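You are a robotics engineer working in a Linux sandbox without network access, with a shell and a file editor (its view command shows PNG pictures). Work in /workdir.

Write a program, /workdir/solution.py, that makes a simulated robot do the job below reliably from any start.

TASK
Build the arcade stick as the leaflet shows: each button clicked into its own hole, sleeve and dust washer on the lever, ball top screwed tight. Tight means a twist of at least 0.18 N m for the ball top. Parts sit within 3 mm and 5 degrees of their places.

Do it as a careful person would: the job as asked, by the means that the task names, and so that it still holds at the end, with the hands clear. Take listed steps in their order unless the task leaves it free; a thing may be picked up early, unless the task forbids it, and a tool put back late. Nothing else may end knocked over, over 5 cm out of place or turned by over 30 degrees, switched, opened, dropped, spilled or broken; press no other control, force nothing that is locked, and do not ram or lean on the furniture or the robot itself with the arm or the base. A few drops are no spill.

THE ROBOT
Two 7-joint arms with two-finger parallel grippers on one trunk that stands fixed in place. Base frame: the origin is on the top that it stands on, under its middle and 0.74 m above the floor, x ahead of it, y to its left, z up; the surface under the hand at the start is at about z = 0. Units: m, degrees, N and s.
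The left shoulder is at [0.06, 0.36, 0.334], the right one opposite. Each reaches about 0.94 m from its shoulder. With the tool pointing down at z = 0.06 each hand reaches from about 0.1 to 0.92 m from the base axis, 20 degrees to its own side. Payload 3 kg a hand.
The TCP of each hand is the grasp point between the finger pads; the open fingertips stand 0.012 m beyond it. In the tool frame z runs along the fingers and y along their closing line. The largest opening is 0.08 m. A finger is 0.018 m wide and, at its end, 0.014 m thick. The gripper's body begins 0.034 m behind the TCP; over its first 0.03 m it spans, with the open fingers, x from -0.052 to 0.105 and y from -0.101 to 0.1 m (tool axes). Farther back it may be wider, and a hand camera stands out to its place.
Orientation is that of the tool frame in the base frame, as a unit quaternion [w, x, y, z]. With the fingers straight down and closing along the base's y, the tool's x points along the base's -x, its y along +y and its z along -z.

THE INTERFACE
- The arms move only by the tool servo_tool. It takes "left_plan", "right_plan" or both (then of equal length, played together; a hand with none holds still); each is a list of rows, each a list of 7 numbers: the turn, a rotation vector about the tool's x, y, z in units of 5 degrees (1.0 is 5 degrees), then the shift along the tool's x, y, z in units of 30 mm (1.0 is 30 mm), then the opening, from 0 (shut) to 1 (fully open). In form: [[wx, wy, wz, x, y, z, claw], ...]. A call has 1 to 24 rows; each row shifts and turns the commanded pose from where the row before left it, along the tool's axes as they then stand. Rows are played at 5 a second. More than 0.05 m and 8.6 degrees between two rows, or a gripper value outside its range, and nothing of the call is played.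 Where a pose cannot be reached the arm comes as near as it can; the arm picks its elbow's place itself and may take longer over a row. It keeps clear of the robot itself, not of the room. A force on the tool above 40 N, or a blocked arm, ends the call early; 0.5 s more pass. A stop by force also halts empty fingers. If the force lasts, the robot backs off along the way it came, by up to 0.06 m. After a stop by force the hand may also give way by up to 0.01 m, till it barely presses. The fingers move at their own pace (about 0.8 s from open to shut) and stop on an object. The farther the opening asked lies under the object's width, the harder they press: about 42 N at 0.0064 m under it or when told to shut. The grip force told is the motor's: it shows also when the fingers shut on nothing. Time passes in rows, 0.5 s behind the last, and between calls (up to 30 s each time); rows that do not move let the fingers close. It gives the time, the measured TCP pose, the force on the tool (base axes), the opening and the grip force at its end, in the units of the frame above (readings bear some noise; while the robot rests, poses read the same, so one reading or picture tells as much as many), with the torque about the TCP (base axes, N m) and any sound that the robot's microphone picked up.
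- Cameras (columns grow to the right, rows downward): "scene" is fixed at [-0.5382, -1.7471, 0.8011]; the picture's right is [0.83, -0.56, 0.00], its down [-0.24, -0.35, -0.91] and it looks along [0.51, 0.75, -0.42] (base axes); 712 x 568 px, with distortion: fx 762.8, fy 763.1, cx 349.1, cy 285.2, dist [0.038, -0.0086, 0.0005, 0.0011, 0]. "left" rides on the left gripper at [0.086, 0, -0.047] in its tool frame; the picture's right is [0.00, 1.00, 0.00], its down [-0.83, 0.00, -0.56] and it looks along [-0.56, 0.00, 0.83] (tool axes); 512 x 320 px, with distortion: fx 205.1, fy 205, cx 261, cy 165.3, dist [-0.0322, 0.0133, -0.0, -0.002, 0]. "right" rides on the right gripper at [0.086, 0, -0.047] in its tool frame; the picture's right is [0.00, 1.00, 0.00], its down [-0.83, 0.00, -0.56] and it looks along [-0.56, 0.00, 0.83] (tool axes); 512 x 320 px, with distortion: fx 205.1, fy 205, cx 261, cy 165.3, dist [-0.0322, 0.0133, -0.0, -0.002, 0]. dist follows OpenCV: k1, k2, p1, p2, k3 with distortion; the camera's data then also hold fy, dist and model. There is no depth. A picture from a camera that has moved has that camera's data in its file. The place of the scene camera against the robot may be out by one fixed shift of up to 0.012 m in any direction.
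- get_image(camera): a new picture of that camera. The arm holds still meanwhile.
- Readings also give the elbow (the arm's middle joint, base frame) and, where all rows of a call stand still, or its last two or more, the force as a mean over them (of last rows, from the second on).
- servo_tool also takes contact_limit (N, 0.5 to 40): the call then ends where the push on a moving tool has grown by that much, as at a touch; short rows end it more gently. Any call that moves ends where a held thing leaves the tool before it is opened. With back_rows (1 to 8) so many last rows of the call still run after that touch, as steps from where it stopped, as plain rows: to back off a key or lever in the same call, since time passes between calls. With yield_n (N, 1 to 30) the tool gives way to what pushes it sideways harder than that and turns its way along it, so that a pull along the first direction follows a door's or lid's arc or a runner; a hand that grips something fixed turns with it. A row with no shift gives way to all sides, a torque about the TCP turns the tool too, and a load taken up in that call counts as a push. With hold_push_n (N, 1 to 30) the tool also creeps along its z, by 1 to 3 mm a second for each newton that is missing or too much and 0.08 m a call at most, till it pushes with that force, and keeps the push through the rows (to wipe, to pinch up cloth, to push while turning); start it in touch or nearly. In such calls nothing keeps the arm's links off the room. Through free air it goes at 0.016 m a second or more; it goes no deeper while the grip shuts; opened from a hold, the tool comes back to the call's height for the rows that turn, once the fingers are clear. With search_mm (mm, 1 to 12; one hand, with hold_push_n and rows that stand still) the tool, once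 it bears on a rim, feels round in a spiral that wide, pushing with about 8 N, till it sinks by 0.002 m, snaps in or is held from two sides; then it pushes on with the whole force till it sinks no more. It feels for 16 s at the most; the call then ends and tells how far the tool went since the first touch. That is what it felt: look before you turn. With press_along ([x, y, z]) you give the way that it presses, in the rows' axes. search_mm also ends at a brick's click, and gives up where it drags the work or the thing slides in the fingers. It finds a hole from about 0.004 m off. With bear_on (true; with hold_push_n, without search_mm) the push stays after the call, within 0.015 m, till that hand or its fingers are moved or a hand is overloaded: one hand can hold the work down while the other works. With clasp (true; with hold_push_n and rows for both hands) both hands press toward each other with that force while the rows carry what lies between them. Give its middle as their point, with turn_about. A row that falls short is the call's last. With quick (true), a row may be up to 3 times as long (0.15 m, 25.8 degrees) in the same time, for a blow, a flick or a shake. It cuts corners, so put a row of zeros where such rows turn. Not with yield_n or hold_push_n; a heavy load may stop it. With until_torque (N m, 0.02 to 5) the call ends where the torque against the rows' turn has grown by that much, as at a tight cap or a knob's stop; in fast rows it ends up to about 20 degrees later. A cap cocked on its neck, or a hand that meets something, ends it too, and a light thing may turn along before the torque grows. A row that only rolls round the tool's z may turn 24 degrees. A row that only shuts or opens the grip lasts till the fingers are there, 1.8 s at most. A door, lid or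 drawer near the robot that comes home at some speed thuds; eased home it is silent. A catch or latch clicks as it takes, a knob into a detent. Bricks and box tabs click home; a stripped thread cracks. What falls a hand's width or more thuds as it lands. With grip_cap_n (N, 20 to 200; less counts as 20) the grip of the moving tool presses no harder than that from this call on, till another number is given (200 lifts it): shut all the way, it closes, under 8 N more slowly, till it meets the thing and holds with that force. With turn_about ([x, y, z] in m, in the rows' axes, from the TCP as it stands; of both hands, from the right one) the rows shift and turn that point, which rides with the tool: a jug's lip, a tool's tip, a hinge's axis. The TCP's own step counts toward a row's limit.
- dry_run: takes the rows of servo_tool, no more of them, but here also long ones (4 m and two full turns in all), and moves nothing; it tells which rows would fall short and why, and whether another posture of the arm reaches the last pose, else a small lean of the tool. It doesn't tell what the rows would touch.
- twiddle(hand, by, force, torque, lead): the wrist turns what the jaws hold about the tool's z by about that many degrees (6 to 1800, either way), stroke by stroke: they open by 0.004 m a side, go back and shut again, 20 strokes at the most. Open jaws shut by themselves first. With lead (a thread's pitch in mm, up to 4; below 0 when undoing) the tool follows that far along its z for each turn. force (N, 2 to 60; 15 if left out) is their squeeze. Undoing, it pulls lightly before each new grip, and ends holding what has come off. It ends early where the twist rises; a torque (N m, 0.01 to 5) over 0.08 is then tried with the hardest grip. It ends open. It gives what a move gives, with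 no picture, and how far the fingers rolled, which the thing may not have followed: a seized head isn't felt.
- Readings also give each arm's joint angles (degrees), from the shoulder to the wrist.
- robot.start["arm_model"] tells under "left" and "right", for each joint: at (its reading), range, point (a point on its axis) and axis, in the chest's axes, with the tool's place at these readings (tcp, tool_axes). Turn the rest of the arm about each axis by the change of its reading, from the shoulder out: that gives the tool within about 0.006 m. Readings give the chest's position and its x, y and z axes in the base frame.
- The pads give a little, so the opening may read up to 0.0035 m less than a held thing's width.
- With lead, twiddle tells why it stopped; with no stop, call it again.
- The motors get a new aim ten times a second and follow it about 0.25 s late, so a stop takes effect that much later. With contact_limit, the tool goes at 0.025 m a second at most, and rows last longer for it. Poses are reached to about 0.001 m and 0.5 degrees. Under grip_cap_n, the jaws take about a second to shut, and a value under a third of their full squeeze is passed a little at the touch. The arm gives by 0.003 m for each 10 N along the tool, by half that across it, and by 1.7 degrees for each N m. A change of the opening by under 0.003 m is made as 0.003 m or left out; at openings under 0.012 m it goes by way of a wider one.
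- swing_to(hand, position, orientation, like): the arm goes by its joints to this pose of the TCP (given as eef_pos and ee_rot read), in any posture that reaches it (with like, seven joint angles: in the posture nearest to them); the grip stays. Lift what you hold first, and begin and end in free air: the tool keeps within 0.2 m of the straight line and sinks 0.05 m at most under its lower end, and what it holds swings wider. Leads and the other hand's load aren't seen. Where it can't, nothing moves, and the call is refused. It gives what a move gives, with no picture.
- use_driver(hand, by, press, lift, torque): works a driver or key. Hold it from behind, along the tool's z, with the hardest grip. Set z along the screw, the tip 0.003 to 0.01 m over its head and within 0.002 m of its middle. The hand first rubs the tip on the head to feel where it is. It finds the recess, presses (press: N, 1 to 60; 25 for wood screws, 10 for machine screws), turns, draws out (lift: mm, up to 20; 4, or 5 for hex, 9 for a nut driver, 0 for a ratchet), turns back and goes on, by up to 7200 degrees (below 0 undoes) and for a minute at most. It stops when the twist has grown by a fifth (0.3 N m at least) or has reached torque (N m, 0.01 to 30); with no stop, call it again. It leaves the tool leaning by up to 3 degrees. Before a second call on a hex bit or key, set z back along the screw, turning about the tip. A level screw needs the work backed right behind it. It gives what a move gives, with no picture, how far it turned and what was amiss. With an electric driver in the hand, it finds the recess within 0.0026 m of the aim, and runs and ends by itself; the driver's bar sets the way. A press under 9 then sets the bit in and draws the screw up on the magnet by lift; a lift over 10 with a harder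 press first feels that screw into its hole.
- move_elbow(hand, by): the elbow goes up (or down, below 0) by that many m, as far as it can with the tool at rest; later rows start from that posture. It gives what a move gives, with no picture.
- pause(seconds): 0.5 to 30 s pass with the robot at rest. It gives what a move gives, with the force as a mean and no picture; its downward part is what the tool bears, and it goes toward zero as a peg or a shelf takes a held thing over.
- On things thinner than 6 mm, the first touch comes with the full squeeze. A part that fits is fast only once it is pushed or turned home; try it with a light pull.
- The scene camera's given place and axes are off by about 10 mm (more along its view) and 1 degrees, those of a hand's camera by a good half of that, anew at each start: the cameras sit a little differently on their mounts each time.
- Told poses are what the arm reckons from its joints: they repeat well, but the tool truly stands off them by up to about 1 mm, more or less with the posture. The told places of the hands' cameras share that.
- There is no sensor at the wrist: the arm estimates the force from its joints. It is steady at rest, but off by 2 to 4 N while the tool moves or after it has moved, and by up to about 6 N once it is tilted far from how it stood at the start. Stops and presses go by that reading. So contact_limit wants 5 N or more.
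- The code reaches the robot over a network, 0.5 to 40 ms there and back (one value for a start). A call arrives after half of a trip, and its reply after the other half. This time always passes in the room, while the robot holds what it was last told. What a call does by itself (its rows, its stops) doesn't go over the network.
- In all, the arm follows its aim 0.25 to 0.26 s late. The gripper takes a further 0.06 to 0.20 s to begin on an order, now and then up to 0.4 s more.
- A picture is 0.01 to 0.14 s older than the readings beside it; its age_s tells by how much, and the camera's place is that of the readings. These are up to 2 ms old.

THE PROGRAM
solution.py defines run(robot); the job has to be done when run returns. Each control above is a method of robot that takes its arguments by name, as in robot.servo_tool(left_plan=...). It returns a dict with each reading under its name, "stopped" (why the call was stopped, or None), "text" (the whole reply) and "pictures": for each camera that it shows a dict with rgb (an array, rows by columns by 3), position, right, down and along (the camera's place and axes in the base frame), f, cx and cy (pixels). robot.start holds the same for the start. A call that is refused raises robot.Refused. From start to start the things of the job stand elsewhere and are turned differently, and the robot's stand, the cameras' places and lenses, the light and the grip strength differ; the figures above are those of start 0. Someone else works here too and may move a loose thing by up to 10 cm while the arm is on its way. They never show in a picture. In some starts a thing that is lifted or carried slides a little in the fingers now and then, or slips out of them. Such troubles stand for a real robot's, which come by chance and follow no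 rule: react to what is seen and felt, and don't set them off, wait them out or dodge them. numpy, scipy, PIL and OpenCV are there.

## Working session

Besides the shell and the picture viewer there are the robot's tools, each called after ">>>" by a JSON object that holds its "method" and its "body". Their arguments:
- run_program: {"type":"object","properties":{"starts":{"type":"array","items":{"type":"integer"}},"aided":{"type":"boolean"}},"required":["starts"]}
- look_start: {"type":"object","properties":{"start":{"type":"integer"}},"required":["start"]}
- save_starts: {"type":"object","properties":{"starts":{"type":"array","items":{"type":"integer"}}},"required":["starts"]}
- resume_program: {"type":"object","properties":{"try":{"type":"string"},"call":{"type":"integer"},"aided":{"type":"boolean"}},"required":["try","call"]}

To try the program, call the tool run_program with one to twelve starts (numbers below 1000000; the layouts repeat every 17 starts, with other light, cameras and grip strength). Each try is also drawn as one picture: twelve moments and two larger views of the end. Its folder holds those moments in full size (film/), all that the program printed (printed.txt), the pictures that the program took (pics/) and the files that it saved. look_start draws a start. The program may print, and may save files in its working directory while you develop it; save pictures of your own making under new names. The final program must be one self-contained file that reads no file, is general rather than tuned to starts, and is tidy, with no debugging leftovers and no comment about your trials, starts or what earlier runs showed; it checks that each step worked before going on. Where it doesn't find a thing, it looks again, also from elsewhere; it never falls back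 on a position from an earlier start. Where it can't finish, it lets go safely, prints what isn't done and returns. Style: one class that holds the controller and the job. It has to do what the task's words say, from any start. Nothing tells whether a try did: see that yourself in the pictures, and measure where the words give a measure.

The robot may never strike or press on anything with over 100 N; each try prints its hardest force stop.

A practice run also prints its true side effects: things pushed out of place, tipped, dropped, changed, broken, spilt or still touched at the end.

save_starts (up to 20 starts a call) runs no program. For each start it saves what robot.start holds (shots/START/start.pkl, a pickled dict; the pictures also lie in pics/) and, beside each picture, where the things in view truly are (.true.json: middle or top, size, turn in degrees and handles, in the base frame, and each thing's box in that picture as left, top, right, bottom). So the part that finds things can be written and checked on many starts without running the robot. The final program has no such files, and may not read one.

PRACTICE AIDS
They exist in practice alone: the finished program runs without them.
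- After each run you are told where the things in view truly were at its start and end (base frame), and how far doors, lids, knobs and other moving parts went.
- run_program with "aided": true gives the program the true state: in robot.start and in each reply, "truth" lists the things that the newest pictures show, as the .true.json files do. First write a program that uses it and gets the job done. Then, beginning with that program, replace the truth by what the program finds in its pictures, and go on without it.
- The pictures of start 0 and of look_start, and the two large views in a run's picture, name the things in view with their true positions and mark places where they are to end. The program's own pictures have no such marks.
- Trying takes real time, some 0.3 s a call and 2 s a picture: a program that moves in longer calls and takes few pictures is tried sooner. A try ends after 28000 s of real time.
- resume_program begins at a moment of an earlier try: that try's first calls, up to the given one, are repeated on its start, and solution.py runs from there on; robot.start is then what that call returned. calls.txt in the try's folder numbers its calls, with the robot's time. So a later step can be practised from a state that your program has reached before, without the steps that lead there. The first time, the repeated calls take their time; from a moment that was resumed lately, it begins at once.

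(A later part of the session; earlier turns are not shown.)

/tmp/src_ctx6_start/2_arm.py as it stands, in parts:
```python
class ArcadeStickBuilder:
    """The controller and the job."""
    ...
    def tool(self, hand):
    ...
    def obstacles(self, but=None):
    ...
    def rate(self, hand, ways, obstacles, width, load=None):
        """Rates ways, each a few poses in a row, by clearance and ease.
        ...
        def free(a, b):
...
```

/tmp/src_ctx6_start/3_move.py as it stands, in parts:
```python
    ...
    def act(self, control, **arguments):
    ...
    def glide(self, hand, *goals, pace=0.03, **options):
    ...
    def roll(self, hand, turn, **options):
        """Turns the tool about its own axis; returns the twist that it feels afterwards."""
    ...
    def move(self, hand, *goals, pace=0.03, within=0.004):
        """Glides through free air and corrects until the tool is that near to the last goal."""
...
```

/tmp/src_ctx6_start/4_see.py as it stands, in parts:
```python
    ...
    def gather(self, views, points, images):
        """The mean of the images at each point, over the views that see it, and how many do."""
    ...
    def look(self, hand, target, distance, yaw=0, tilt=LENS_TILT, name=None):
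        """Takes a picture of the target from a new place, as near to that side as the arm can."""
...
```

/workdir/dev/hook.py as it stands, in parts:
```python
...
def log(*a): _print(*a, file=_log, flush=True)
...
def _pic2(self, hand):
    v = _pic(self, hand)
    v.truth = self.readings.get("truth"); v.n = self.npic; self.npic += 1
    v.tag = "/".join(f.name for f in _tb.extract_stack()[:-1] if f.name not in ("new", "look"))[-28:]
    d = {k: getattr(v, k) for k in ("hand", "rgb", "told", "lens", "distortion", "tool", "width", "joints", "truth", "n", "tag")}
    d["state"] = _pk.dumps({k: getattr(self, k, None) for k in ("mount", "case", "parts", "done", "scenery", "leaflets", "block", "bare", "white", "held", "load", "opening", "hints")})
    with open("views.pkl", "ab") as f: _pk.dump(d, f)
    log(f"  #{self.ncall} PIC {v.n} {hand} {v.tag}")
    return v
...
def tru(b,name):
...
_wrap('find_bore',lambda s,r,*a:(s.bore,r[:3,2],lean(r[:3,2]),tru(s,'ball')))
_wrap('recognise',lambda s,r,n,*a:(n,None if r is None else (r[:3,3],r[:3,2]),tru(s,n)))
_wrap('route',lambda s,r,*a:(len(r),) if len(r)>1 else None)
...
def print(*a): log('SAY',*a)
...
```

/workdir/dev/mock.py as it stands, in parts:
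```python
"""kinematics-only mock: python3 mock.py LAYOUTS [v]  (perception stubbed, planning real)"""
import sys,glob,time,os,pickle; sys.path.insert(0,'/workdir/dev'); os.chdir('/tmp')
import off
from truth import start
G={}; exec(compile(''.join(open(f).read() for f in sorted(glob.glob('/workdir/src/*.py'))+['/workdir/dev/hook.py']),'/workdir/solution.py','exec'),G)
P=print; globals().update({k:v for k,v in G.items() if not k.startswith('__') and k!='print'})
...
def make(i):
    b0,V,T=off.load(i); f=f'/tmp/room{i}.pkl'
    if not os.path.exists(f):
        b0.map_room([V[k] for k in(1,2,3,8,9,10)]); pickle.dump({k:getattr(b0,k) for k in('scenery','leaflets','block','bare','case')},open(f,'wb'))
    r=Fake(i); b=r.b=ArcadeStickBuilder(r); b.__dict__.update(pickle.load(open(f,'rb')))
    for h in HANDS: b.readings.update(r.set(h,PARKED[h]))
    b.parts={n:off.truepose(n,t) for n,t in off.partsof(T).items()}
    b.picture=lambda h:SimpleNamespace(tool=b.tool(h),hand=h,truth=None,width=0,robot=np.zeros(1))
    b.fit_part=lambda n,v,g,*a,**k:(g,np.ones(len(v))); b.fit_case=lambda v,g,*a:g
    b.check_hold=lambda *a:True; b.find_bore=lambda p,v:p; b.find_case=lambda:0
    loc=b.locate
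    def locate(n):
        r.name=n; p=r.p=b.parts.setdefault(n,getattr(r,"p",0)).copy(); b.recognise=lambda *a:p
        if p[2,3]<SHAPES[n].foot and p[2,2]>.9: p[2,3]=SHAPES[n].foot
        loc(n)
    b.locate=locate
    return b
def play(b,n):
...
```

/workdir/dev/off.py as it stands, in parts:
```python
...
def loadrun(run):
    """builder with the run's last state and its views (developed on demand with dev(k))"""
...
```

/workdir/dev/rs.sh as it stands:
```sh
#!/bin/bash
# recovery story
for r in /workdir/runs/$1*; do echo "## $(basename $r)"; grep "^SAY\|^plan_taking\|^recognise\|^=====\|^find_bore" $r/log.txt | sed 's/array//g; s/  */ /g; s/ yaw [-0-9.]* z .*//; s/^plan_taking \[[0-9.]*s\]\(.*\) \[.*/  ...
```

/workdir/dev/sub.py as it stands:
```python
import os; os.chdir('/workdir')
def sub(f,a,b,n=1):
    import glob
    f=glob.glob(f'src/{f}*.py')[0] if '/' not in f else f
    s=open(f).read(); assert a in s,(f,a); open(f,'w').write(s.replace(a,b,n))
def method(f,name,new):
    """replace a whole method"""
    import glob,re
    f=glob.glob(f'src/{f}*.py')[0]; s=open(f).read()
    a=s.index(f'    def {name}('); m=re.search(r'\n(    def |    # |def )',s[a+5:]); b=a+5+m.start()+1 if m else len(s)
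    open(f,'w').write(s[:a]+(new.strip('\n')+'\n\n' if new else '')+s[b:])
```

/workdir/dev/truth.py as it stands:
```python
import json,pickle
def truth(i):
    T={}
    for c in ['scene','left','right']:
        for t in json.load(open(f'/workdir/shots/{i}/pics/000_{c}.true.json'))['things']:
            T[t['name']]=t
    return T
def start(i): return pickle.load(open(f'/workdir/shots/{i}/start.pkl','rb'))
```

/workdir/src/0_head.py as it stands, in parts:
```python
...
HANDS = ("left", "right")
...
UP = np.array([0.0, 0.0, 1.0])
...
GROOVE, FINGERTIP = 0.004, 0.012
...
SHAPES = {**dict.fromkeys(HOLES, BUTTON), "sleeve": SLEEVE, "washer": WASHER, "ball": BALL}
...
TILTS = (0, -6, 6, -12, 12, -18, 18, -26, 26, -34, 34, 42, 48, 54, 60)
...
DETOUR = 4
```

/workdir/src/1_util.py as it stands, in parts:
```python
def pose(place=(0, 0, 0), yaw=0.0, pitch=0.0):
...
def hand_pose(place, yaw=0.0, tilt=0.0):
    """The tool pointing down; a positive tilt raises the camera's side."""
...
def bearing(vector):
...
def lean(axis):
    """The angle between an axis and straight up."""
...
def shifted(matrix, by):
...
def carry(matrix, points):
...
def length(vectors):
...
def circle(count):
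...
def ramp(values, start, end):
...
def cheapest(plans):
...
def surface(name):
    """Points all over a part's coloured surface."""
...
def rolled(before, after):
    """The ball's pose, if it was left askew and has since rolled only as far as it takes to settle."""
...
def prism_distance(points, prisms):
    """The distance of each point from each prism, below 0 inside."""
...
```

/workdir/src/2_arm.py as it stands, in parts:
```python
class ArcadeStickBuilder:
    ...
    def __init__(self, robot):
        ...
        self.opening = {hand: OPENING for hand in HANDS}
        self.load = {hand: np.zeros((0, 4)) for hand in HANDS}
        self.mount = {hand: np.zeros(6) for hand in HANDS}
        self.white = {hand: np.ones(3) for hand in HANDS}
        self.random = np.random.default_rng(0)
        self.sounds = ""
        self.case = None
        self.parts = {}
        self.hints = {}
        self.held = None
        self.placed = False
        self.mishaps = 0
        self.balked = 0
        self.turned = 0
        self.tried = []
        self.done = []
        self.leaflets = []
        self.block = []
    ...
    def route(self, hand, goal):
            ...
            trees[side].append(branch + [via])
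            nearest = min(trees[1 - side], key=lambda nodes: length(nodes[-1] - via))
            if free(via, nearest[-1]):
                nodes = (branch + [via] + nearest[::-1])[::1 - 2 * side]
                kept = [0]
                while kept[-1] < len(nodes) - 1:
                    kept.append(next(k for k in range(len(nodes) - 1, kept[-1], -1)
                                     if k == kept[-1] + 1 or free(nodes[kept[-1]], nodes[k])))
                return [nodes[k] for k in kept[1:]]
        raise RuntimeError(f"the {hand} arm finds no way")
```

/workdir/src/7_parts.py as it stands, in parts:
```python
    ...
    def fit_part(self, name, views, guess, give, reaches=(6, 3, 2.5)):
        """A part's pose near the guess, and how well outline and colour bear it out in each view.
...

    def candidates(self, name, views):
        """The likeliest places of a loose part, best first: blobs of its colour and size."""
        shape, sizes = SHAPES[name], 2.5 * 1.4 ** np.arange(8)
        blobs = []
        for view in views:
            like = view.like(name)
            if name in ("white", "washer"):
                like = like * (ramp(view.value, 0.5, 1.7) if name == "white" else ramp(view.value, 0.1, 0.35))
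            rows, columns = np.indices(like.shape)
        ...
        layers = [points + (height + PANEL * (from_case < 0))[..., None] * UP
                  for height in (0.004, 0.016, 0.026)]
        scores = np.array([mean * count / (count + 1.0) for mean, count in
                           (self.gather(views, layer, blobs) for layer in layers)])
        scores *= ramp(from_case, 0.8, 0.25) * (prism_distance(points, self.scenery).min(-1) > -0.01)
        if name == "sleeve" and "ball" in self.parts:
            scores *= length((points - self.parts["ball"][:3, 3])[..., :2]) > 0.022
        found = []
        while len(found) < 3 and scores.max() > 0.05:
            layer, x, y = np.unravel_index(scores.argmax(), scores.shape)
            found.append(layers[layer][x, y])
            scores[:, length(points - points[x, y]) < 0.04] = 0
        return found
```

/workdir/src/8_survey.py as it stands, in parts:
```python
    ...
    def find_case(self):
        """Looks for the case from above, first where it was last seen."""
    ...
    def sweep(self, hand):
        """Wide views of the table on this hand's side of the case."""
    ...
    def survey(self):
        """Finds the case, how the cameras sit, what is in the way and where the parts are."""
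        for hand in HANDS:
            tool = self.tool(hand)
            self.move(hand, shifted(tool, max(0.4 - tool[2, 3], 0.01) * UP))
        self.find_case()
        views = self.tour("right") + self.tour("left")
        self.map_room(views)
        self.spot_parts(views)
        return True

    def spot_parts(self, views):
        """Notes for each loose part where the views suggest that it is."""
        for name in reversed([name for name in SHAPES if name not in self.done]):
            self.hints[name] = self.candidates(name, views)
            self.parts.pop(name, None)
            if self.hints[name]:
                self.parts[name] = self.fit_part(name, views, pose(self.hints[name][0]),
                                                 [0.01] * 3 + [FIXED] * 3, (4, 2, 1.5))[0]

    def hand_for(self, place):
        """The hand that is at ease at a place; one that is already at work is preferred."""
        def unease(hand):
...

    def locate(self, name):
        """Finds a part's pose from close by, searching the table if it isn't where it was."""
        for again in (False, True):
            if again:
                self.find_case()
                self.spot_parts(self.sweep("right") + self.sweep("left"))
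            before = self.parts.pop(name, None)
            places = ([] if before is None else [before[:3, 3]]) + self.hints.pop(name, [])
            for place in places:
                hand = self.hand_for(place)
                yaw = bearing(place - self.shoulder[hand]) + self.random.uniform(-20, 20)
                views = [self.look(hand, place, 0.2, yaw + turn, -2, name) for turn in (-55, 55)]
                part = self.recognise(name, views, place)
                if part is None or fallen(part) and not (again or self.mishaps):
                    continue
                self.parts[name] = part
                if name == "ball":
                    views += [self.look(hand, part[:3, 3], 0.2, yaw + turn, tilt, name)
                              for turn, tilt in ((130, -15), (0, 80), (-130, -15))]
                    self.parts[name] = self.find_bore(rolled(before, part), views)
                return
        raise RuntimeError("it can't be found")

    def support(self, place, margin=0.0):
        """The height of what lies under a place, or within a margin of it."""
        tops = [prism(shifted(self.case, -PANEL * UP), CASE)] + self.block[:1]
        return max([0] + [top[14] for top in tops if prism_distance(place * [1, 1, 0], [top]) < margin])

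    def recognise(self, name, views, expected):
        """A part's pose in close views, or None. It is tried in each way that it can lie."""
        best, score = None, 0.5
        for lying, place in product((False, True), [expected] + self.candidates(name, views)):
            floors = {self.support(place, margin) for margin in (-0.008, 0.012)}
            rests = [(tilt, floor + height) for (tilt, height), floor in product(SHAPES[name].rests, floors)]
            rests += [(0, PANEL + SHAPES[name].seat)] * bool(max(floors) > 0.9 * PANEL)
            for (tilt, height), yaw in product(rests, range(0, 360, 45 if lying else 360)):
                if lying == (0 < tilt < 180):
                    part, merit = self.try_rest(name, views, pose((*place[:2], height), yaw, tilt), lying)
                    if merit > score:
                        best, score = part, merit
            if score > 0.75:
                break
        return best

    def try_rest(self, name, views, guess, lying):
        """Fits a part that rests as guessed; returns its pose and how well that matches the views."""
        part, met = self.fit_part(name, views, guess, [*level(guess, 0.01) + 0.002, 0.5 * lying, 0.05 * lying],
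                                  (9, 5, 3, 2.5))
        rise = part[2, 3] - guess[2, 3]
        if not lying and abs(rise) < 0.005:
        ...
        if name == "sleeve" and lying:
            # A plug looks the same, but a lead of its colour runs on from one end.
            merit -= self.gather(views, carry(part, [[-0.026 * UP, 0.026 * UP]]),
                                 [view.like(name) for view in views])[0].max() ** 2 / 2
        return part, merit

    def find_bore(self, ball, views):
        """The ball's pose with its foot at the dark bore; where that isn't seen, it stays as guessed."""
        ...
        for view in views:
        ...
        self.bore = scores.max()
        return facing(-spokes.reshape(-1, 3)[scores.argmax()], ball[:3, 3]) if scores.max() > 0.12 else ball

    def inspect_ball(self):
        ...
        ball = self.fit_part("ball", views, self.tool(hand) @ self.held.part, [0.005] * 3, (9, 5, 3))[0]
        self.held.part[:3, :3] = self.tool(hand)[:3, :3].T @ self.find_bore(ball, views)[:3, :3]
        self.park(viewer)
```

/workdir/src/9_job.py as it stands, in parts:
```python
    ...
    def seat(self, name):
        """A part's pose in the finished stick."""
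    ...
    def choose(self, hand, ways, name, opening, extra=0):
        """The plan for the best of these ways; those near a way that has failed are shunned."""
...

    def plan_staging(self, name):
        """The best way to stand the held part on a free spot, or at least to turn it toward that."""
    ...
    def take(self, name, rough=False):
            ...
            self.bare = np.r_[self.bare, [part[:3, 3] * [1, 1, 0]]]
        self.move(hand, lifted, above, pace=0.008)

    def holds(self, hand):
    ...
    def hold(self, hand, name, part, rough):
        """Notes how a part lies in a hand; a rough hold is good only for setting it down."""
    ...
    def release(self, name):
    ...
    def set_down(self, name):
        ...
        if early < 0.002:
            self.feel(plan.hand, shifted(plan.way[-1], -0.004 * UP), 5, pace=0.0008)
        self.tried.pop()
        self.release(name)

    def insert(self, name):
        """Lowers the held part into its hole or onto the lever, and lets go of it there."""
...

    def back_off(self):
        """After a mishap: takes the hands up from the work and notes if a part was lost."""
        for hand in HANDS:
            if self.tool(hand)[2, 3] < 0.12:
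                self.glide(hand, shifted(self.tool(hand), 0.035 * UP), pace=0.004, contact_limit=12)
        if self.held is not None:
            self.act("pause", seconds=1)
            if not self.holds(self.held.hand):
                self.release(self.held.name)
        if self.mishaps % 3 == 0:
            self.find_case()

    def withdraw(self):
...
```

```bash
cd /workdir && cat > /tmp/ed.py <<'EOF'
import sys; sys.path.insert(0,'/workdir/dev')
from sub import *
method('8','locate','''
    def locate(self, name):
        """Finds a part's pose from close by, searching the table if it isn't where it was."""
        before = self.parts.pop(name, None)
        places = [] if before is None else [before[:3, 3]]
        for again in (False, True):
            if again:
                self.find_case()
                places = self.spot_parts(self.sweep("right") + self.sweep("left"))[name]
                self.parts.pop(name, None)
            for place in places:
                part, views = self.examine(name, place, before)
                if part is not None and length(part[:2, 3] - place[:2]) > 0.04:
                    part, views = self.examine(name, part[:3, 3], before)
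                if part is not None:
                    self.parts[name] = part
                    if name == "ball":
                        views += self.look_round(name, views[0].hand, part[:3, 3], ((130, -15), (0, 80), (-130, -15)))
                        self.parts[name] = self.find_bore(rolled(before, part), views, 0.12)
                    return
        raise RuntimeError("it can't be found")

    def look_round(self, name, hand, place, sides):
        yaw = bearing(place - self.shoulder[hand]) + self.random.uniform(-20, 20)
        return [self.look(hand, place, 0.2, yaw + turn, tilt, name) for turn, tilt in sides]

    def examine(self, name, place, before):
        """Two close views of a place, and the part's pose if they show it.

        The farther that is from where it was before, the plainer it has to be.
        """
        views = self.look_round(name, self.hand_for(place), place, ((-55, -2), (55, -2)))
        part, merit = self.recognise(name, views, place)
        if before is not None:
            merit += 0.15 * ramp(length((part - before)[:2, 3]), 0.2, 0.05)
        return part if merit > 0.65 - 0.015 * self.mishaps else None, views
''')
sub('8','''        """A part's pose in close views, or None. It is tried in each way that it can lie."""
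        best, score = None, 0.5
''','''        """A part's likeliest pose in close views, of all the ways that it can lie, and how plain it is."""
        best, score = None, -np.inf
''')
sub('8','''                break
        return best
''','''                break
        return best, score
''')
sub('8',"self.candidates(name, views)):","self.candidates(name, views, 3)):")
method('8','spot_parts','''
    def spot_parts(self, views):
        """Notes for each loose part where the views suggest that it is; returns all likely places."""
        hints = {}
        for name in reversed([name for name in SHAPES if name not in self.done]):
            hints[name] = self.candidates(name, views, 5)
            self.parts.pop(name, None)
            if hints[name]:
                self.parts[name] = self.fit_part(name, views, pose(hints[name][0]), [0.01] * 3, (4, 2, 1.5))[0]
        return hints
''')
sub('7',"def candidates(self, name, views):","def candidates(self, name, views, most):")
sub('7',"len(found) < 3 and","len(found) < most and")
sub('7','''        return found
''','''        # On its head, the white button looks as grey as the washer.
        return found + self.candidates("washer", views, 2) if name == "white" and self.mishaps else found
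''')
sub('2',"        self.hints = {}\n","")
sub('9','''        self.move(hand, lifted, above, pace=0.008)
''','''        if self.glide(hand, lifted, above, pace=0.005, contact_limit=12):
            raise RuntimeError("it doesn't come up")
''')
method('9','back_off','''
    def back_off(self):
        """After a mishap: takes the hands up from the work, and lets go where a part is stuck or lost."""
        stuck = {hand: self.glide(hand, shifted(self.tool(hand), 0.035 * UP), pace=0.004, contact_limit=14)
                 for hand in HANDS if self.tool(hand)[2, 3] < 0.12}
        if self.held is not None:
            self.act("pause", seconds=1)
            if stuck.get(self.held.hand) or not self.holds(self.held.hand):
                self.release(self.held.name)
        if self.mishaps % 3 == 0:
            self.find_case()
''')
method('9','plan_staging','''
    def free_spots(self, name):
        """A dozen bare places on the table, as roomy and handy as may be, and what each costs."""
        reach = length((self.bare[:, None] - list(self.shoulder.values()))[..., :2])
        room = prism_distance(self.bare + 0.02 * UP, self.stand + self.obstacles(but=name)).min(1)
        costs = ((((reach - 0.5) / 0.25) ** 4).sum(1) + 8 * ramp(room, 0.09, 0.02) ** 2
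                 + 5 * ramp(prism_distance(self.bare, self.stand).min(1), 0.2, 0.1))
        chosen = []
        for spot in np.argsort(costs):
            if len(chosen) < 12 and (length(self.bare[chosen] - self.bare[spot]) > 0.05).all():
                chosen.append(spot)
        if not chosen:
            raise RuntimeError("there is no free spot on the table")
        return self.bare[chosen], costs[chosen]

    def plan_staging(self, name):
        """The best way to stand the held part on a free spot, or else to lay it ready for that."""
        def ways(tilt, height):
            return [[hand_pose(spot + (height + rise) * UP, yaw, tilt) for rise in (0.05, 0)]
                    for spot, yaw in product(spots, range(0, 360, 30))]

        shape, held, plans = SHAPES[name], self.held.part, []
        spots, costs = self.free_spots(name)
        onward = np.min([self.rate(hand, ways(42, 0.02), self.obstacles(but=name), shape.release)[0]
                         for hand in HANDS], 0).clip(0, 3 * DETOUR).reshape(len(spots), -1)
        for tilt in TILTS + (-bearing(-held[[2, 0], 2]),):
            part = hand_pose((0, 0, 0), 0, tilt) @ held
            slant = lean(part[:3, 2])
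            topple = min(abs(slant - rest) for rest, _ in shape.rests)
            extra = (costs[:, None] + (slant + topple) / 8 + 2 * DETOUR * (topple > shape.totter)
                     + np.roll(onward, -round(bearing(part[:3, 2]) / 30), 1) * (slant > shape.totter))
            height = max(-carry(part, surface(name))[:, 2].min(), FINGERTIP + 0.004)
            plans.append(self.choose(self.held.hand, ways(tilt, height), name, shape.release, extra.ravel()))
        return cheapest(plans)
''')
sub('9','''5, pace=0.0008)
        self.tried.pop()
''','''5, pace=0.0008)
''')
sub('8',"def find_bore(self, ball, views):","def find_bore(self, ball, views, least):")
sub('8',"if scores.max() > 0.12 else","if scores.max() > least else")
sub('8',"self.find_bore(ball, views)[:3, :3]","self.find_bore(ball, views, 0.26)[:3, :3]")
sub('2','''                return [nodes[k] for k in kept[1:]]
''','''                nodes = [nodes[k] for k in kept]
                for _, k in product(range(16 * (attempt > 8)), range(1, len(nodes) - 1)):
                    slack = (nodes[k - 1] + nodes[k + 1]) / 2 - nodes[k]
                    via = nodes[k] + slack * self.random.random(7) * self.random.random()
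                    if free(nodes[k - 1], via) and free(via, nodes[k + 1]):
                        nodes[k] = via
                return nodes[1:]
''')
sub('dev/mock.py',"b.recognise=lambda *a:p","b.recognise=lambda *a:(p,1)")
sub('dev/mock.py',"b.find_bore=lambda p,v:p","b.find_bore=lambda p,*v:p")
sub('dev/hook.py',"(n,None if r is None else (r[:3,3],r[:3,2]),tru(s,n))","(n,(r[0][:3,3],r[0][:3,2]),'m%.2f'%r[1],tru(s,n))")
sub('dev/hook.py',', "hints")',')')
EOF
python3 /tmp/ed.py; python3 dev/smoke.py && python3 dev/mock.py '[16,0,11]'
```

```text
survey {'ball': 0.3, 'washer': 1.0, 'sleeve': 0.9, 'white': 0.5, 'orange': 0.7, 'blue': 1.2, 'yellow': 0.3, 'teal': 1.0, 'pink': 1.0}
washer True ball True ok
16 | orange | taRf 14.3 t-9 r0 | seR 3.7 t-9 r0 | taL 1.2 t-0 r0 | inL 2.2 t-0 r0 | hoL 0.4 t-0 r0
0 | blue | taR 11.4 t54 r0 | seR 3.9 t54 r0 | taR 0.1 t-0 r0 | inR 2.3 t-0 r-0 | hoR 0.6 t-0 r0
11 | orange | taR 12.0 t60 r0 | seR 5.1 t54 r0 | taR 2.4 t-0 r0 | inR 3.2 t6 r0 | hoR 1.0 t-0 r0
11 | ball | taL 5.0 t-18 r0 | seL 3.5 t-18 r0 | taL 0.3 t-0 r0 | inL 1.3 t-0 r-0 | hoL 1.2 t-0 r-0
17.126366138458252
```

```bash
cd /workdir && cat > dev/t_fall.py <<'EOF'
"""kinematic Monte Carlo of fallen parts"""
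import sys; sys.path.insert(0,'/workdir/dev')
from mock import *
rng=np.random.default_rng(int(sys.argv[1]))
for trial in range(int(sys.argv[2])):
    i=int(rng.integers(17)); b=make(i); n=['pink','white','sleeve','ball'][trial%4]; S=SHAPES[n]; names=list(SHAPES); b.done=names[:names.index(n)]
    while 1:
        u=rng.random(); p=b.parts[n][:3,3]*u+b.seat(n)[:3,3]*(1-u)+rng.normal(0,.07,3); p[2]=.017
        if b.room(p[None],b.obstacles(but=n))[0]>.0165 and p[0]>.05: break
    L=rng.choice([38,62,86,112,137,160]) if n=='ball' else 90 if n=='sleeve' else rng.choice([82,82,180])
    true=[pose((*p[:2],dict(S.rests).get(L,.0165)),rng.uniform(0,360),L)]; story=['%d'%L]
    def locate(n): b.robot.name=n; b.parts[n]=true[0].copy()
    b.locate=locate; rel=ArcadeStickBuilder.release; hold=ArcadeStickBuilder.hold
    def release(n):
        F=b.tool(b.held.hand)@b.held.part; l=lean(F[:3,2]); rel(b,n)
        if b.placed: return
        R=[0,38,62,86,112,137,160] if n=='ball' else [r for r,_ in S.rests]
        L=min(R,key=lambda r:abs(r-l)+(60 if r==0 and l>S.totter+4 else 0)); story.append('%.0f>%d'%(l,L))
        true[0]=pose((*F[:2,3]+rng.normal(0,.002,2),dict(S.rests).get(L,.0165)),bearing(F[:3,2])+rng.normal(0,8),L)
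    def hold2(h,n,part,rough):
        hold(b,h,n,part,rough)
        if n=='ball' and b.held.rough: b.held.part[:3,:3]=b.tool(h)[:3,:3].T@part[:3,:3]
    b.release=release; b.hold=hold2; t0=time.time(); o=play(b,n)
    P(i,n,p[:2].round(2),*story,*[x for x in o if x[0] in'!F'][:2],'FAIL'*(n not in b.done),'%.0fs'%(time.time()-t0),flush=True)
EOF
(timeout 550 python3 dev/t_fall.py 1 20 > /tmp/f1 2>&1 &  timeout 550 python3 dev/t_fall.py 2 20 > /tmp/f2 2>&1; wait); cat /tmp/f1 /tmp/f2
```

```text
8 pink [ 0.43 -0.49] 82 ! no arm can get there ! no arm can get there FAIL 26s
4 white [ 0.28 -0.44] 180 160>180 172>180 166>180 172>180 156>180 106>82 8>0  39s
1 sleeve [ 0.46 -0.31] 90 84>90 10>0  10s
11 ball [ 0.21 -0.3 ] 137 84>86 6>0  12s
13 pink [ 0.25 -0.63] 82 22>0  6s
4 white [ 0.45 -0.31] 82 16>0  7s
10 sleeve [ 0.69 -0.23] 90 ! no arm can get there ! no arm can get there FAIL 26s
15 ball [0.29 0.06] 137 89>86 26>38 0>0  12s
6 pink [ 0.3  -0.29] 82 2>0  5s
5 white [ 0.26 -0.37] 180 160>180 156>180 160>180 172>180 160>180 166>180 160>180 172>180 160>180 160>180 166>180 160>180 160>180 106>82 82>82 8>0  65s
6 sleeve [0.39 0.06] 90 10>0  5s
0 ball [ 0.25 -0.02] 160 92>86 6>0  9s
7 pink [ 0.3  -0.34] 180 166>180 166>180 172>180 160>180 166>180 166>180 166>180 160>180 166>180 160>180 160>180 106>82 82>82 0>0  68s
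2 white [ 0.17 -0.14] 82 22>0  5s
16 sleeve [ 0.23 -0.21] 90 10>0  5s
6 ball [0.34 0.06] 62 63>62 2>0  8s
9 pink [ 0.06 -0.2 ] 82 15>0  5s
9 white [ 0.34 -0.21] 180 160>180 160>180 160>180 100>82 2>0  21s
10 sleeve [ 0.56 -0.26] 90 ! no arm can get there ! no arm can get there FAIL 23s
14 ball [0.22 0.11] 137 69>62 0>0  10s
14 pink [ 0.29 -0.38] 82 8>0  8s
3 white [ 0.24 -0.49] 82 15>0  7s
6 sleeve [ 0.17 -0.04] 90 16>0  9s
6 ball [0.58 0.12] 86 51>62 9>0  13s
6 pink [ 0.42 -0.28] 82 21>0  9s
8 white [ 0.25 -0.11] 82 22>0  8s
5 sleeve [ 0.42 -0.16] 90 90>90 10>0  13s
4 ball [0.31 0.09] 112 60>62 9>0  15s
16 pink [ 0.23 -0.37] 180 180>180 106>82 2>0  17s
9 white [ 0.29 -0.37] 82 22>0  6s
2 sleeve [0.33 0.03] 90 76>90 10>0  12s
16 ball [ 0.44 -0.18] 38 0>0  6s
16 pink [ 0.08 -0.23] 180 106>82 2>0  9s
2 white [ 0.15 -0.25] 82 86>82 14>0  13s
3 sleeve [ 0.2  -0.34] 90 78>90 16>0  11s
1 ball [ 0.2  -0.24] 38 12>0  7s
0 pink [ 0.4  -0.66] 82 22>0  6s
6 white [ 0.18 -0.25] 180 160>180 160>180 160>180 166>180 160>180 160>180 160>180 160>180 160>180 160>180 180>180 106>82 98>82 14>0  61s
13 sleeve [ 0.21 -0.5 ] 90 90>90 16>0  12s
14 ball [ 0.1 -0. ] 160 92>86 26>38 0>0  13s
```

```bash
cd /workdir && cat > /tmp/ed.py <<'EOF'
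import sys; sys.path.insert(0,'/workdir/dev')
from sub import *
sub('9','''            extra = (costs[:, None] + (slant + topple) / 8 + 2 * DETOUR * (topple > shape.totter)
''','''            extra = (costs[:, None] + np.interp(slant + topple, (0, 140, 180), (0, 17, 50))
                     + 2 * DETOUR * (topple > shape.totter)
''')
EOF
python3 /tmp/ed.py; cat > dev/t_tmp.py <<'EOF'
from data import *
import gc
for run in ('031_start220','025_start213'):
  b,V,dev=loadrun(run); L=open(f'/workdir/runs/{run}/log.txt').read(); k=int(re.search(r'===== sleeve call \d+ pic (\d+)',L)[1]); c=0
  while k+1<len(V) and c<5:
    if V[k].tag.endswith('locate') and V[k+1].tag==V[k].tag:
        e=V[k].told; p=e[:3,3]+e[:3,2]*(.02-e[2,3])/e[2,2]
        if abs(p[0]-.414)<.04 and p[1]>.25:
            W=[dev(k),dev(k+1)]; F,m=b.recognise('sleeve',W,p); c+=1
            ring=F[:3,3]*[1,1,0]+.003*UP+.03*circle(90); ring=ring[abs(circle(90)@F[:3,2])>.85]
            g=b.gather(W,ring[None],[v.like('sleeve') for v in W])[0]
            print(run,k,F[:3,3],'%.2f'%m,lean(F[:3,2]).round(),b.gather(W, carry(F, [[-0.026 * UP, 0.026 * UP]]),[v.like('sleeve') for v in W])[0],g.max()); gc.collect()
        k+=1
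    k+=1
EOF
python3 dev/t_tmp.py
```

```text
Traceback (most recent call last):
  File "/workdir/dev/t_tmp.py", line 11, in <module>
    g=b.gather(W,ring[None],[v.like('sleeve') for v in W])[0]
      ~~~~~~~~^^^^^^^^^^^^^^^^^^^^^^^^^^^^^^^^^^^^^^^^^^^^
  File "/workdir/solution.py", line 665, in gather
    behind = np.zeros(np.shape(points)[:-1], bool)
                               ^^^^^^^^^^^^^^^^^^^
  File "/workdir/solution.py", line 250, in sample
    return cv2.remap(image, pixels, None, cv2.INTER_CUBIC, borderMode=cv2.BORDER_REPLICATE)
           ~~~~~~~~~^^^^^^^^^^^^^^^^^^^^^^^^^^^^^^^^^^^^^^^^^^^^^^^^^^^^^^^^^^^^^^^^^^^^^^^
cv2.error: OpenCV(4.12.0) /io/opencv/modules/imgproc/src/imgwarp.cpp:1703: error: (-215:Assertion failed) !_map1.empty() in function 'remap'
```

```bash
cd /workdir && sed -i 's/ring=ring\[abs(circle(90)@F\[:3,2\])>.85\]/ring=ring[abs(circle(90)[:,0])>.85]/' dev/t_tmp.py && python3 dev/t_tmp.py
```

```text
031_start220 102 [0.54 0.13 0.02] 0.18 0.0 [[0. 0.]] 0.5202592626559839
031_start220 104 [0.54 0.13 0.02] 0.26 0.0 [[0. 0.]] 0.0
031_start220 108 [ 0.45 -0.14  0.01] 0.24 90.0 [[-0.07  0.  ]] 0.0
031_start220 117 [0.54 0.07 0.01] 0.28 0.0 [[0.02 0.  ]] 0.0
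031_start220 119 [0.53 0.06 0.01] 0.33 0.0 [[0. 0.]] 0.4999947789292977
025_start213 52 [0.41 0.54 0.01] 0.58 88.0 [[0.   0.04]] 0.8181546926498413
025_start213 54 [0.41 0.55 0.01] 0.55 92.0 [[0.   0.53]] 0.6353343725204468
025_start213 56 [0.41 0.55 0.01] 0.65 88.0 [[0.22 0.  ]] 0.5597371459007263
025_start213 59 [0.41 0.54 0.01] 0.62 88.0 [[0.2 0. ]] 0.7406432628631592
025_start213 61 [0.41 0.54 0.01] 0.60 88.0 [[0.   0.26]] 0.698586642742157
```

```bash
cd /workdir && cat > /tmp/ed.py <<'EOF'
import sys; sys.path.insert(0,'/workdir/dev')
from sub import *
sub('8','''            merit -= self.gather(views, carry(part, [[-0.026 * UP, 0.026 * UP]]),
                                 [view.like(name) for view in views])[0].max() ** 2 / 2
''','''            ends = part[:3, 3] - 0.004 * UP + 0.03 * circle(90)[np.abs(circle(90) @ part[:3, 2]) > 0.8]
            merit -= self.gather(views, ends[None], [view.like(name) for view in views])[0].max() / 2
''')
sub('8','''circle(90)[np.abs(circle(90) @ part[:3, 2]) > 0.8]''','''circle(90)[np.argsort(np.abs(circle(90) @ part[:3, 2]))[-32:]]''')
EOF
python3 /tmp/ed.py; python3 dev/t_tmp.py | tail -5; sed -i "s/else: log('SAY FAILED',name); self.persist(\"withdrawing\", self.withdraw)/elif not self.persist('withdrawing', self.withdraw): break/" dev/drop.py; sed -i 's/^R /R /; s/\]))\/R/]))\/R/' dev/rs.sh; python3 dev/smoke.py && python3 dev/mock.py '[16]' && dev/build.sh dev/hook.py
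```

```text
025_start213 52 [0.41 0.55 0.01] 0.35 90.0 [[0. 0.]] 0.8332266807556152
025_start213 54 [0.41 0.55 0.01] 0.38 89.0 [[0.61 0.  ]] 0.6479692459106445
025_start213 56 [0.41 0.55 0.01] 0.41 92.0 [[0.   0.29]] 0.5594694018363953
025_start213 59 [0.42 0.55 0.02] 0.29 0.0 [[0.   0.38]] 0.9805190563201904
025_start213 61 [0.41 0.55 0.01] 0.34 88.0 [[0.4 0. ]] 0.6937003135681152
survey {'ball': 0.3, 'washer': 1.0, 'sleeve': 0.9, 'white': 0.5, 'orange': 0.7, 'blue': 1.2, 'yellow': 0.3, 'teal': 1.0, 'pink': 1.0}
washer True ball True ok
16 | orange | taRf 14.3 t-9 r0 | seR 3.7 t-9 r0 | taL 1.2 t-0 r0 | inL 2.2 t-0 r0 | hoL 0.4 t-0 r0
18.515390157699585
1647 solution.py
```

>>> {"method": "run_program", "body": {"starts": [310,315,306,313,321,316,317,307,309], "aided": true}}

```text
start 310: the program ran to its end; ended at 963 s after 637 calls; force stops 2, the hardest at 40 N; side effects: none; picture: runs/032_start310/film.png
truly, at the start (base frame, m): arcade stick case middle [0.33, -0.109, 0.044], turned -87.0 degrees; shaft sleeve middle [0.446, -0.096, 0.015], turned -80.0 degrees; dust washer middle [0.268, 0.125, 0.023], turned 113.0 degrees; orange arcade button middle [0.241, -0.341, 0.017], turned -93.0 degrees; pink arcade button middle [0.106, -0.175, 0.017], turned 127.0 degrees; white arcade button middle [0.469, -0.315, 0.017], turned 1.0 degrees; teal arcade button middle [0.199, -0.24, 0.017], turned 31.0 degrees; blue arcade button middle [0.192, -0.179, 0.017], turned -67.0 degrees; yellow arcade button middle [0.441, -0.383, 0.017], turned -80.0 degrees; ball top middle [0.156, 0.165, 0.017], turned -66.0 degrees; arcade stick leaflet middle [0.574, -0.062, 0.133], turned -90.0 degrees; gamepad leaflet middle [0.469, -0.66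, 0.133], turned -90.0 degrees; blue plug middle [0.414, 0.209, 0.006], turned 90.0 degrees; peg block middle [0.268, 0.125, 0.014], turned -67.0 degrees; blue plug middle [0.414, 0.264, 0.006], turned 90.0 degrees
truly, at the end (base frame, m): arcade stick case middle [0.33, -0.109, 0.044], turned -87.0 degrees; shaft sleeve middle [0.334, -0.031, 0.063], turned -55.0 degrees; dust washer middle [0.333, -0.031, 0.053], turned 91.0 degrees; orange arcade button middle [0.324, -0.156, 0.045], turned -80.0 degrees; pink arcade button middle [0.366, -0.2, 0.045], turned 159.0 degrees; white arcade button middle [0.308, -0.116, 0.045], turned 131.0 degrees; teal arcade button middle [0.367, -0.159, 0.045], turned 0.0 degrees; blue arcade button middle [0.324, -0.197, 0.045], turned -79.0 degrees; yellow arcade button middle [0.351, -0.12, 0.045], turned -51.0 degrees; ball top middle [0.165, -0.294, 0.017], turned 67.0 degrees
real 1012 done 8

start 315: the program ran to its end; ended at 706 s after 461 calls; force stops 0; side effects: none; picture: runs/032_start315/film.png
truly, at the start (base frame, m): arcade stick case middle [0.236, -0.125, 0.044], turned -130.0 degrees; shaft sleeve middle [0.288, 0.077, 0.025], turned -94.0 degrees; dust washer middle [0.33, 0.085, 0.023], turned 90.0 degrees; orange arcade button middle [0.198, -0.354, 0.017], turned 150.0 degrees; pink arcade button middle [0.29, -0.388, 0.017], turned 100.0 degrees; white arcade button middle [0.371, -0.338, 0.017], turned 98.0 degrees; teal arcade button middle [0.275, -0.322, 0.017], turned -174.0 degrees; blue arcade button middle [0.463, -0.254, 0.017], turned 79.0 degrees; yellow arcade button middle [0.517, -0.337, 0.017], turned -149.0 degrees; ball top middle [0.333, 0.163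, 0.017], turned -34.0 degrees; arcade stick leaflet middle [0.613, -0.075, 0.133], turned -91.0 degrees; gamepad leaflet middle [0.469, -0.66, 0.133], turned -90.0 degrees; peg block middle [0.33, 0.085, 0.014], turned -90.0 degrees
truly, at the end (base frame, m): arcade stick case middle [0.237, -0.125, 0.044], turned -130.0 degrees; shaft sleeve middle [0.293, -0.071, 0.063], turned -113.0 degrees; dust washer middle [0.293, -0.071, 0.053], turned 68.0 degrees; orange arcade button middle [0.201, -0.155, 0.045], turned 119.0 degrees; pink arcade button middle [0.2, -0.216, 0.045], turned 56.0 degrees; white arcade button middle [0.216, -0.115, 0.045], turned 75.0 degrees; teal arcade button middle [0.229, -0.187, 0.045], turned -136.0 degrees; blue arcade button middle [0.172, -0.184, 0.045], turned -36.0 degrees; yellow arcade button middle [0.244, -0.147, 0.045], turned -123.0 degrees; ball top middle [0.293, -0.071, 0.095], turned 10.0 degrees
real 789 done 9

start 306: the program ran to its end; ended at 662 s after 436 calls; force stops 2, the hardest at 40 N; side effects: none; picture: runs/032_start306/film.png
truly, at the start (base frame, m): arcade stick case middle [0.361, -0.445, 0.044], turned -88.0 degrees; shaft sleeve middle [0.184, -0.227, 0.015], turned 22.0 degrees; dust washer middle [0.33, -0.227, 0.023], turned 91.0 degrees; orange arcade button middle [0.187, -0.538, 0.017], turned 84.0 degrees; pink arcade button middle [0.199, -0.727, 0.017], turned -146.0 degrees; white arcade button middle [0.105, -0.563, 0.017], turned -47.0 degrees; teal arcade button middle [0.288, -0.709, 0.017], turned 31.0 degrees; blue arcade button middle [0.17, -0.431, 0.017], turned 142.0 degrees; yellow arcade button middle [0.205, -0.624, 0.017], turned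 -78.0 degrees; ball top middle [0.422, -0.226, 0.027], turned 162.0 degrees; wiring chart middle [0.639, 0.16, 0.14], turned -90.0 degrees; blue plug middle [0.414, -0.036, 0.006], turned 90.0 degrees; blue plug middle [0.414, -0.091, 0.006], turned 90.0 degrees; green plug middle [0.414, 0.021, 0.006], turned 90.0 degrees; switch board middle [0.51, 0.16, 0.031], turned -90.0 degrees; green plug middle [0.414, 0.076, 0.006], turned 90.0 degrees
truly, at the end (base frame, m): arcade stick case middle [0.361, -0.445, 0.044], turned -88.0 degrees; shaft sleeve middle [0.367, -0.367, 0.063], turned 51.0 degrees; dust washer middle [0.367, -0.367, 0.053], turned 88.0 degrees; orange arcade button middle [0.355, -0.491, 0.045], turned -18.0 degrees; pink arcade button middle [0.395, -0.537, 0.045], turned -114.0 degrees; white arcade button middle [0.34, -0.451, 0.045], turned 24.0 degrees; teal arcade button middle [0.397, -0.496, 0.045], turned 91.0 degrees; blue arcade button middle [0.353, -0.532, 0.045], turned 179.0 degrees; yellow arcade button middle [0.382, -0.456, 0.045], turned -87.0 degrees; ball top middle [0.367, -0.367, 0.095], turned -123.0 degrees
real 729 done 9

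start 313: the program ran to its end; ended at 633 s after 423 calls; force stops 2, the hardest at 40 N; side effects: none; picture: runs/032_start313/film.png
truly, at the start (base frame, m): arcade stick case middle [0.356, -0.125, 0.044], turned -86.0 degrees; shaft sleeve middle [0.083, -0.042, 0.015], turned -166.0 degrees; dust washer middle [0.253, 0.115, 0.023], turned 112.0 degrees; orange arcade button middle [0.212, -0.248, 0.017], turned 46.0 degrees; pink arcade button middle [0.313, -0.33, 0.017], turned -19.0 degrees; white arcade button middle [0.184, -0.039, 0.017], turned -23.0 degrees; teal arcade button middle [0.37, -0.393, 0.017], turned 160.0 degrees; blue arcade button middle [0.149, -0.166, 0.017], turned 125.0 degrees; yellow arcade button middle [0.576, -0.38, 0.017], turned 75.0 degrees; ball top middle [0.4, 0.137, 0.017], turned 149.0 degrees; arcade stick leaflet middle [0.567, -0.096, 0.133], turned -89.0 degrees; gamepad leaflet middle [0.469, -0.66, 0.133], turned -90.0 degrees; blue plug middle [0.414, 0.209, 0.006], turned 90.0 degrees
truly, at the end (base frame, m): arcade stick case middle [0.356, -0.124, 0.044], turned -86.0 degrees; shaft sleeve middle [0.358, -0.046, 0.063], turned -164.0 degrees; dust washer middle [0.358, -0.047, 0.053], turned 85.0 degrees; orange arcade button middle [0.351, -0.171, 0.045], turned 100.0 degrees; pink arcade button middle [0.393, -0.215, 0.045], turned -6.0 degrees; white arcade button middle [0.334, -0.132, 0.045], turned -50.0 degrees; teal arcade button middle [0.393, -0.174, 0.045], turned 177.0 degrees; blue arcade button middle [0.351, -0.212, 0.045], turned -168.0 degrees; yellow arcade button middle [0.377, -0.135, 0.045], turned 105.0 degrees; ball top middle [0.358, -0.046,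 0.095], turned 80.0 degrees
real 720 done 9

start 321: the program ran to its end; ended at 660 s after 441 calls; force stops 0; side effects: none; picture: runs/032_start321/film.png
truly, at the start (base frame, m): arcade stick case middle [0.299, -0.115, 0.044], turned -85.0 degrees; shaft sleeve middle [0.101, -0.127, 0.015], turned 73.0 degrees; dust washer middle [0.367, 0.119, 0.023], turned 88.0 degrees; orange arcade button middle [0.266, -0.43, 0.017], turned -66.0 degrees; pink arcade button middle [0.268, -0.298, 0.017], turned -165.0 degrees; white arcade button middle [0.208, -0.316, 0.017], turned 5.0 degrees; teal arcade button middle [0.556, -0.363, 0.017], turned -43.0 degrees; blue arcade button middle [0.393, -0.311, 0.017], turned -176.0 degrees; yellow arcade button middle [0.473, -0.383, 0.017], turned -135.0 degrees; ball top middle [0.276, 0.103, 0.027], turned 93.0 degrees; arcade stick leaflet middle [0.584, -0.106, 0.133], turned -88.0 degrees; gamepad leaflet middle [0.469, -0.66, 0.133], turned -90.0 degrees; peg block middle [0.367, 0.119, 0.014], turned -92.0 degrees; blue plug middle [0.414, 0.209, 0.006], turned 90.0 degrees
truly, at the end (base frame, m): arcade stick case middle [0.3, -0.114, 0.044], turned -86.0 degrees; shaft sleeve middle [0.303, -0.035, 0.063], turned 103.0 degrees; dust washer middle [0.303, -0.036, 0.053], turned 54.0 degrees; orange arcade button middle [0.295, -0.16, 0.045], turned -4.0 degrees; pink arcade button middle [0.338, -0.204, 0.045], turned -152.0 degrees; white arcade button middle [0.279, -0.121, 0.045], turned -49.0 degrees; teal arcade button middle [0.338, -0.163, 0.045], turned 41.0 degrees; blue arcade button middle [0.295, -0.201, 0.045], turned 136.0 degrees; yellow arcade button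 middle [0.321, -0.124, 0.045], turned 108.0 degrees; ball top middle [0.302, -0.035, 0.095], turned 131.0 degrees
real 739 done 9

start 316: the program ran to its end; ended at 878 s after 544 calls; force stops 2, the hardest at 40 N; side effects: none; picture: runs/032_start316/film.png
truly, at the start (base frame, m): arcade stick case middle [0.367, -0.403, 0.044], turned -89.0 degrees; shaft sleeve middle [0.568, -0.221, 0.015], turned 148.0 degrees; dust washer middle [0.33, -0.215, 0.023], turned 90.0 degrees; orange arcade button middle [0.247, -0.511, 0.017], turned 180.0 degrees; pink arcade button middle [0.252, -0.591, 0.017], turned -43.0 degrees; white arcade button middle [0.18, -0.509, 0.017], turned -61.0 degrees; teal arcade button middle [0.094, -0.561, 0.017], turned -56.0 degrees; blue arcade button middle [0.359, -0.632, 0.017], turned 130.0 degrees; yellow arcade button middle [0.128, -0.664, 0.017], turned -159.0 degrees; ball top middle [0.138, -0.245, 0.017], turned 54.0 degrees; wiring chart middle [0.639, 0.16, 0.14], turned -90.0 degrees; blue plug middle [0.414, -0.091, 0.006], turned 90.0 degrees; blue plug middle [0.414, -0.036, 0.006], turned 90.0 degrees; green plug middle [0.414, 0.021, 0.006], turned 90.0 degrees; switch board middle [0.51, 0.16, 0.031], turned -90.0 degrees; green plug middle [0.414, 0.076, 0.006], turned 90.0 degrees
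truly, at the end (base frame, m): arcade stick case middle [0.367, -0.403, 0.044], turned -89.0 degrees; shaft sleeve middle [0.374, -0.324, 0.063], turned 49.0 degrees; dust washer middle [0.375, -0.324, 0.053], turned 88.0 degrees; orange arcade button middle [0.36, -0.449, 0.045], turned -154.0 degrees; pink arcade button middle [0.4, -0.495, 0.045], turned -50.0 degrees; white arcade button middle [0.346, -0.409, 0.045], turned -83.0 degrees; teal arcade button middle [0.402, -0.454, 0.045], turned -139.0 degrees; blue arcade button middle [0.358, -0.49, 0.045], turned 112.0 degrees; yellow arcade button middle [0.388, -0.414, 0.045], turned -32.0 degrees; ball top middle [-0.007, -0.068, 0.018], turned 42.0 degrees
real 908 done 8

start 317: the program ran to its end; ended at 767 s after 514 calls; force stops 3, the hardest at 40 N; side effects: none; picture: runs/032_start317/film.png
truly, at the start (base frame, m): arcade stick case middle [0.358, -0.418, 0.044], turned -87.0 degrees; shaft sleeve middle [0.37, -0.21, 0.025], turned -69.0 degrees; dust washer middle [0.322, -0.226, 0.023], turned 91.0 degrees; orange arcade button middle [0.162, -0.416, 0.017], turned -15.0 degrees; pink arcade button middle [0.416, -0.652, 0.017], turned -163.0 degrees; white arcade button middle [0.281, -0.623, 0.017], turned 14.0 degrees; teal arcade button middle [0.089, -0.703, 0.017], turned 127.0 degrees; blue arcade button middle [0.227, -0.526, 0.017], turned 125.0 degrees; yellow arcade button middle [0.232, -0.69, 0.017], turned 44.0 degrees; ball top middle [0.191, -0.26, 0.017], turned -105.0 degrees; blue plug middle [0.414, -0.036, 0.006], turned 90.0 degrees; green plug middle [0.414, 0.021, 0.006], turned 90.0 degrees; blue plug middle [0.414, -0.091,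 0.006], turned 90.0 degrees; wiring chart middle [0.639, 0.16, 0.14], turned -90.0 degrees; green plug middle [0.414, 0.076, 0.006], turned 90.0 degrees; switch board middle [0.51, 0.16, 0.031], turned -90.0 degrees
truly, at the end (base frame, m): arcade stick case middle [0.358, -0.418, 0.044], turned -87.0 degrees; shaft sleeve middle [0.362, -0.339, 0.063], turned -73.0 degrees; dust washer middle [0.362, -0.339, 0.053], turned 95.0 degrees; orange arcade button middle [0.352, -0.464, 0.045], turned 63.0 degrees; pink arcade button middle [0.394, -0.509, 0.045], turned -154.0 degrees; white arcade button middle [0.336, -0.425, 0.045], turned 31.0 degrees; teal arcade button middle [0.394, -0.468, 0.045], turned -141.0 degrees; blue arcade button middle [0.351, -0.505, 0.045], turned 56.0 degrees; yellow arcade button middle [0.378, -0.428, 0.045], turned 144.0 degrees; ball top middle [0.361, -0.339, 0.095], turned 53.0 degrees
real 880 done 9

start 307: the program ran to its end; ended at 822 s after 524 calls; force stops 1, the hardest at 40 N; side effects: none; picture: runs/032_start307/film.png
truly, at the start (base frame, m): arcade stick case middle [0.324, -0.234, 0.044], turned -96.0 degrees; shaft sleeve middle [0.447, -0.222, 0.015], turned 35.0 degrees; dust washer middle [0.349, -0.025, 0.023], turned 95.0 degrees; orange arcade button middle [0.196, -0.423, 0.017], turned 105.0 degrees; pink arcade button middle [0.242, -0.49, 0.017], turned -70.0 degrees; white arcade button middle [0.092, -0.228, 0.017], turned 135.0 degrees; teal arcade button middle [0.169, -0.211, 0.017], turned 69.0 degrees; blue arcade button middle [0.151, -0.512, 0.017], turned 80.0 degrees; yellow arcade button middle [0.43, -0.47, 0.017], turned 152.0 degrees; ball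 top middle [0.181, -0.036, 0.017], turned -38.0 degrees; arcade stick leaflet middle [0.582, -0.217, 0.133], turned -90.0 degrees; peg block middle [0.349, -0.025, 0.014], turned -85.0 degrees; blue plug middle [0.414, 0.108, 0.006], turned 90.0 degrees; blue plug middle [0.414, 0.164, 0.006], turned 90.0 degrees; green plug middle [0.414, 0.22, 0.006], turned 90.0 degrees; blue lead middle [0.294, 0.136, 0.003]
truly, at the end (base frame, m): arcade stick case middle [0.324, -0.234, 0.044], turned -96.0 degrees; shaft sleeve middle [0.34, -0.157, 0.063], turned 17.0 degrees; dust washer middle [0.34, -0.158, 0.053], turned 83.0 degrees; orange arcade button middle [0.312, -0.279, 0.045], turned 142.0 degrees; pink arcade button middle [0.346, -0.33, 0.045], turned -14.0 degrees; white arcade button middle [0.302, -0.238, 0.045], turned 15.0 degrees; teal arcade button middle [0.353, -0.289, 0.045], turned 102.0 degrees; blue arcade button middle [0.304, -0.319, 0.045], turned -154.0 degrees; yellow arcade button middle [0.343, -0.248, 0.045], turned 153.0 degrees; ball top middle [0.34, -0.157, 0.095], turned 68.0 degrees
real 950 done 9

start 309: the program ran to its end; ended at 659 s after 435 calls; force stops 3, the hardest at 40 N; side effects: none; picture: runs/032_start309/film.png
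truly, at the start (base frame, m): arcade stick case middle [0.351, -0.459, 0.044], turned -94.0 degrees; shaft sleeve middle [0.197, -0.401, 0.015], turned -27.0 degrees; dust washer middle [0.371, -0.25, 0.023], turned 91.0 degrees; orange arcade button middle [0.179, -0.722, 0.017], turned 1.0 degrees; pink arcade button middle [0.203, -0.596, 0.017], turned 30.0 degrees; white arcade button middle [0.208, -0.474, 0.017], turned -98.0 degrees; teal arcade button middle [0.14, -0.632, 0.017], turned -92.0 degrees; blue arcade button middle [0.277, -0.675, 0.017], turned 102.0 degrees; yellow arcade button middle [0.42, -0.662, 0.017], turned -170.0 degrees; ball top middle [0.203, -0.24, 0.017], turned -8.0 degrees; wiring chart middle [0.639, 0.16, 0.14], turned -90.0 degrees; blue plug middle [0.414, -0.091, 0.006], turned 90.0 degrees; blue plug middle [0.414, -0.036, 0.006], turned 90.0 degrees; switch board middle [0.51, 0.16, 0.031], turned -90.0 degrees; green plug middle [0.414, 0.076, 0.006], turned 90.0 degrees; arcade stick leaflet middle [0.611, -0.4, 0.133], turned -87.0 degrees
truly, at the end (base frame, m): arcade stick case middle [0.352, -0.459, 0.044], turned -95.0 degrees; shaft sleeve middle [0.366, -0.382, 0.063], turned -168.0 degrees; dust washer middle [0.366, -0.382, 0.053], turned 91.0 degrees; orange arcade button middle [0.34, -0.504, 0.045], turned 64.0 degrees; pink arcade button middle [0.375, -0.554, 0.045], turned 93.0 degrees; white arcade button middle [0.329, -0.463, 0.045], turned -60.0 degrees; teal arcade button middle [0.381, -0.514, 0.045], turned -80.0 degrees; blue arcade button middle [0.334, -0.545, 0.045], turned 87.0 degrees; yellow arcade button middle [0.371, -0.473, 0.045], turned -164.0 degrees; ball top middle [0.366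, -0.382, 0.095], turned -123.0 degrees
real 771 done 9
```

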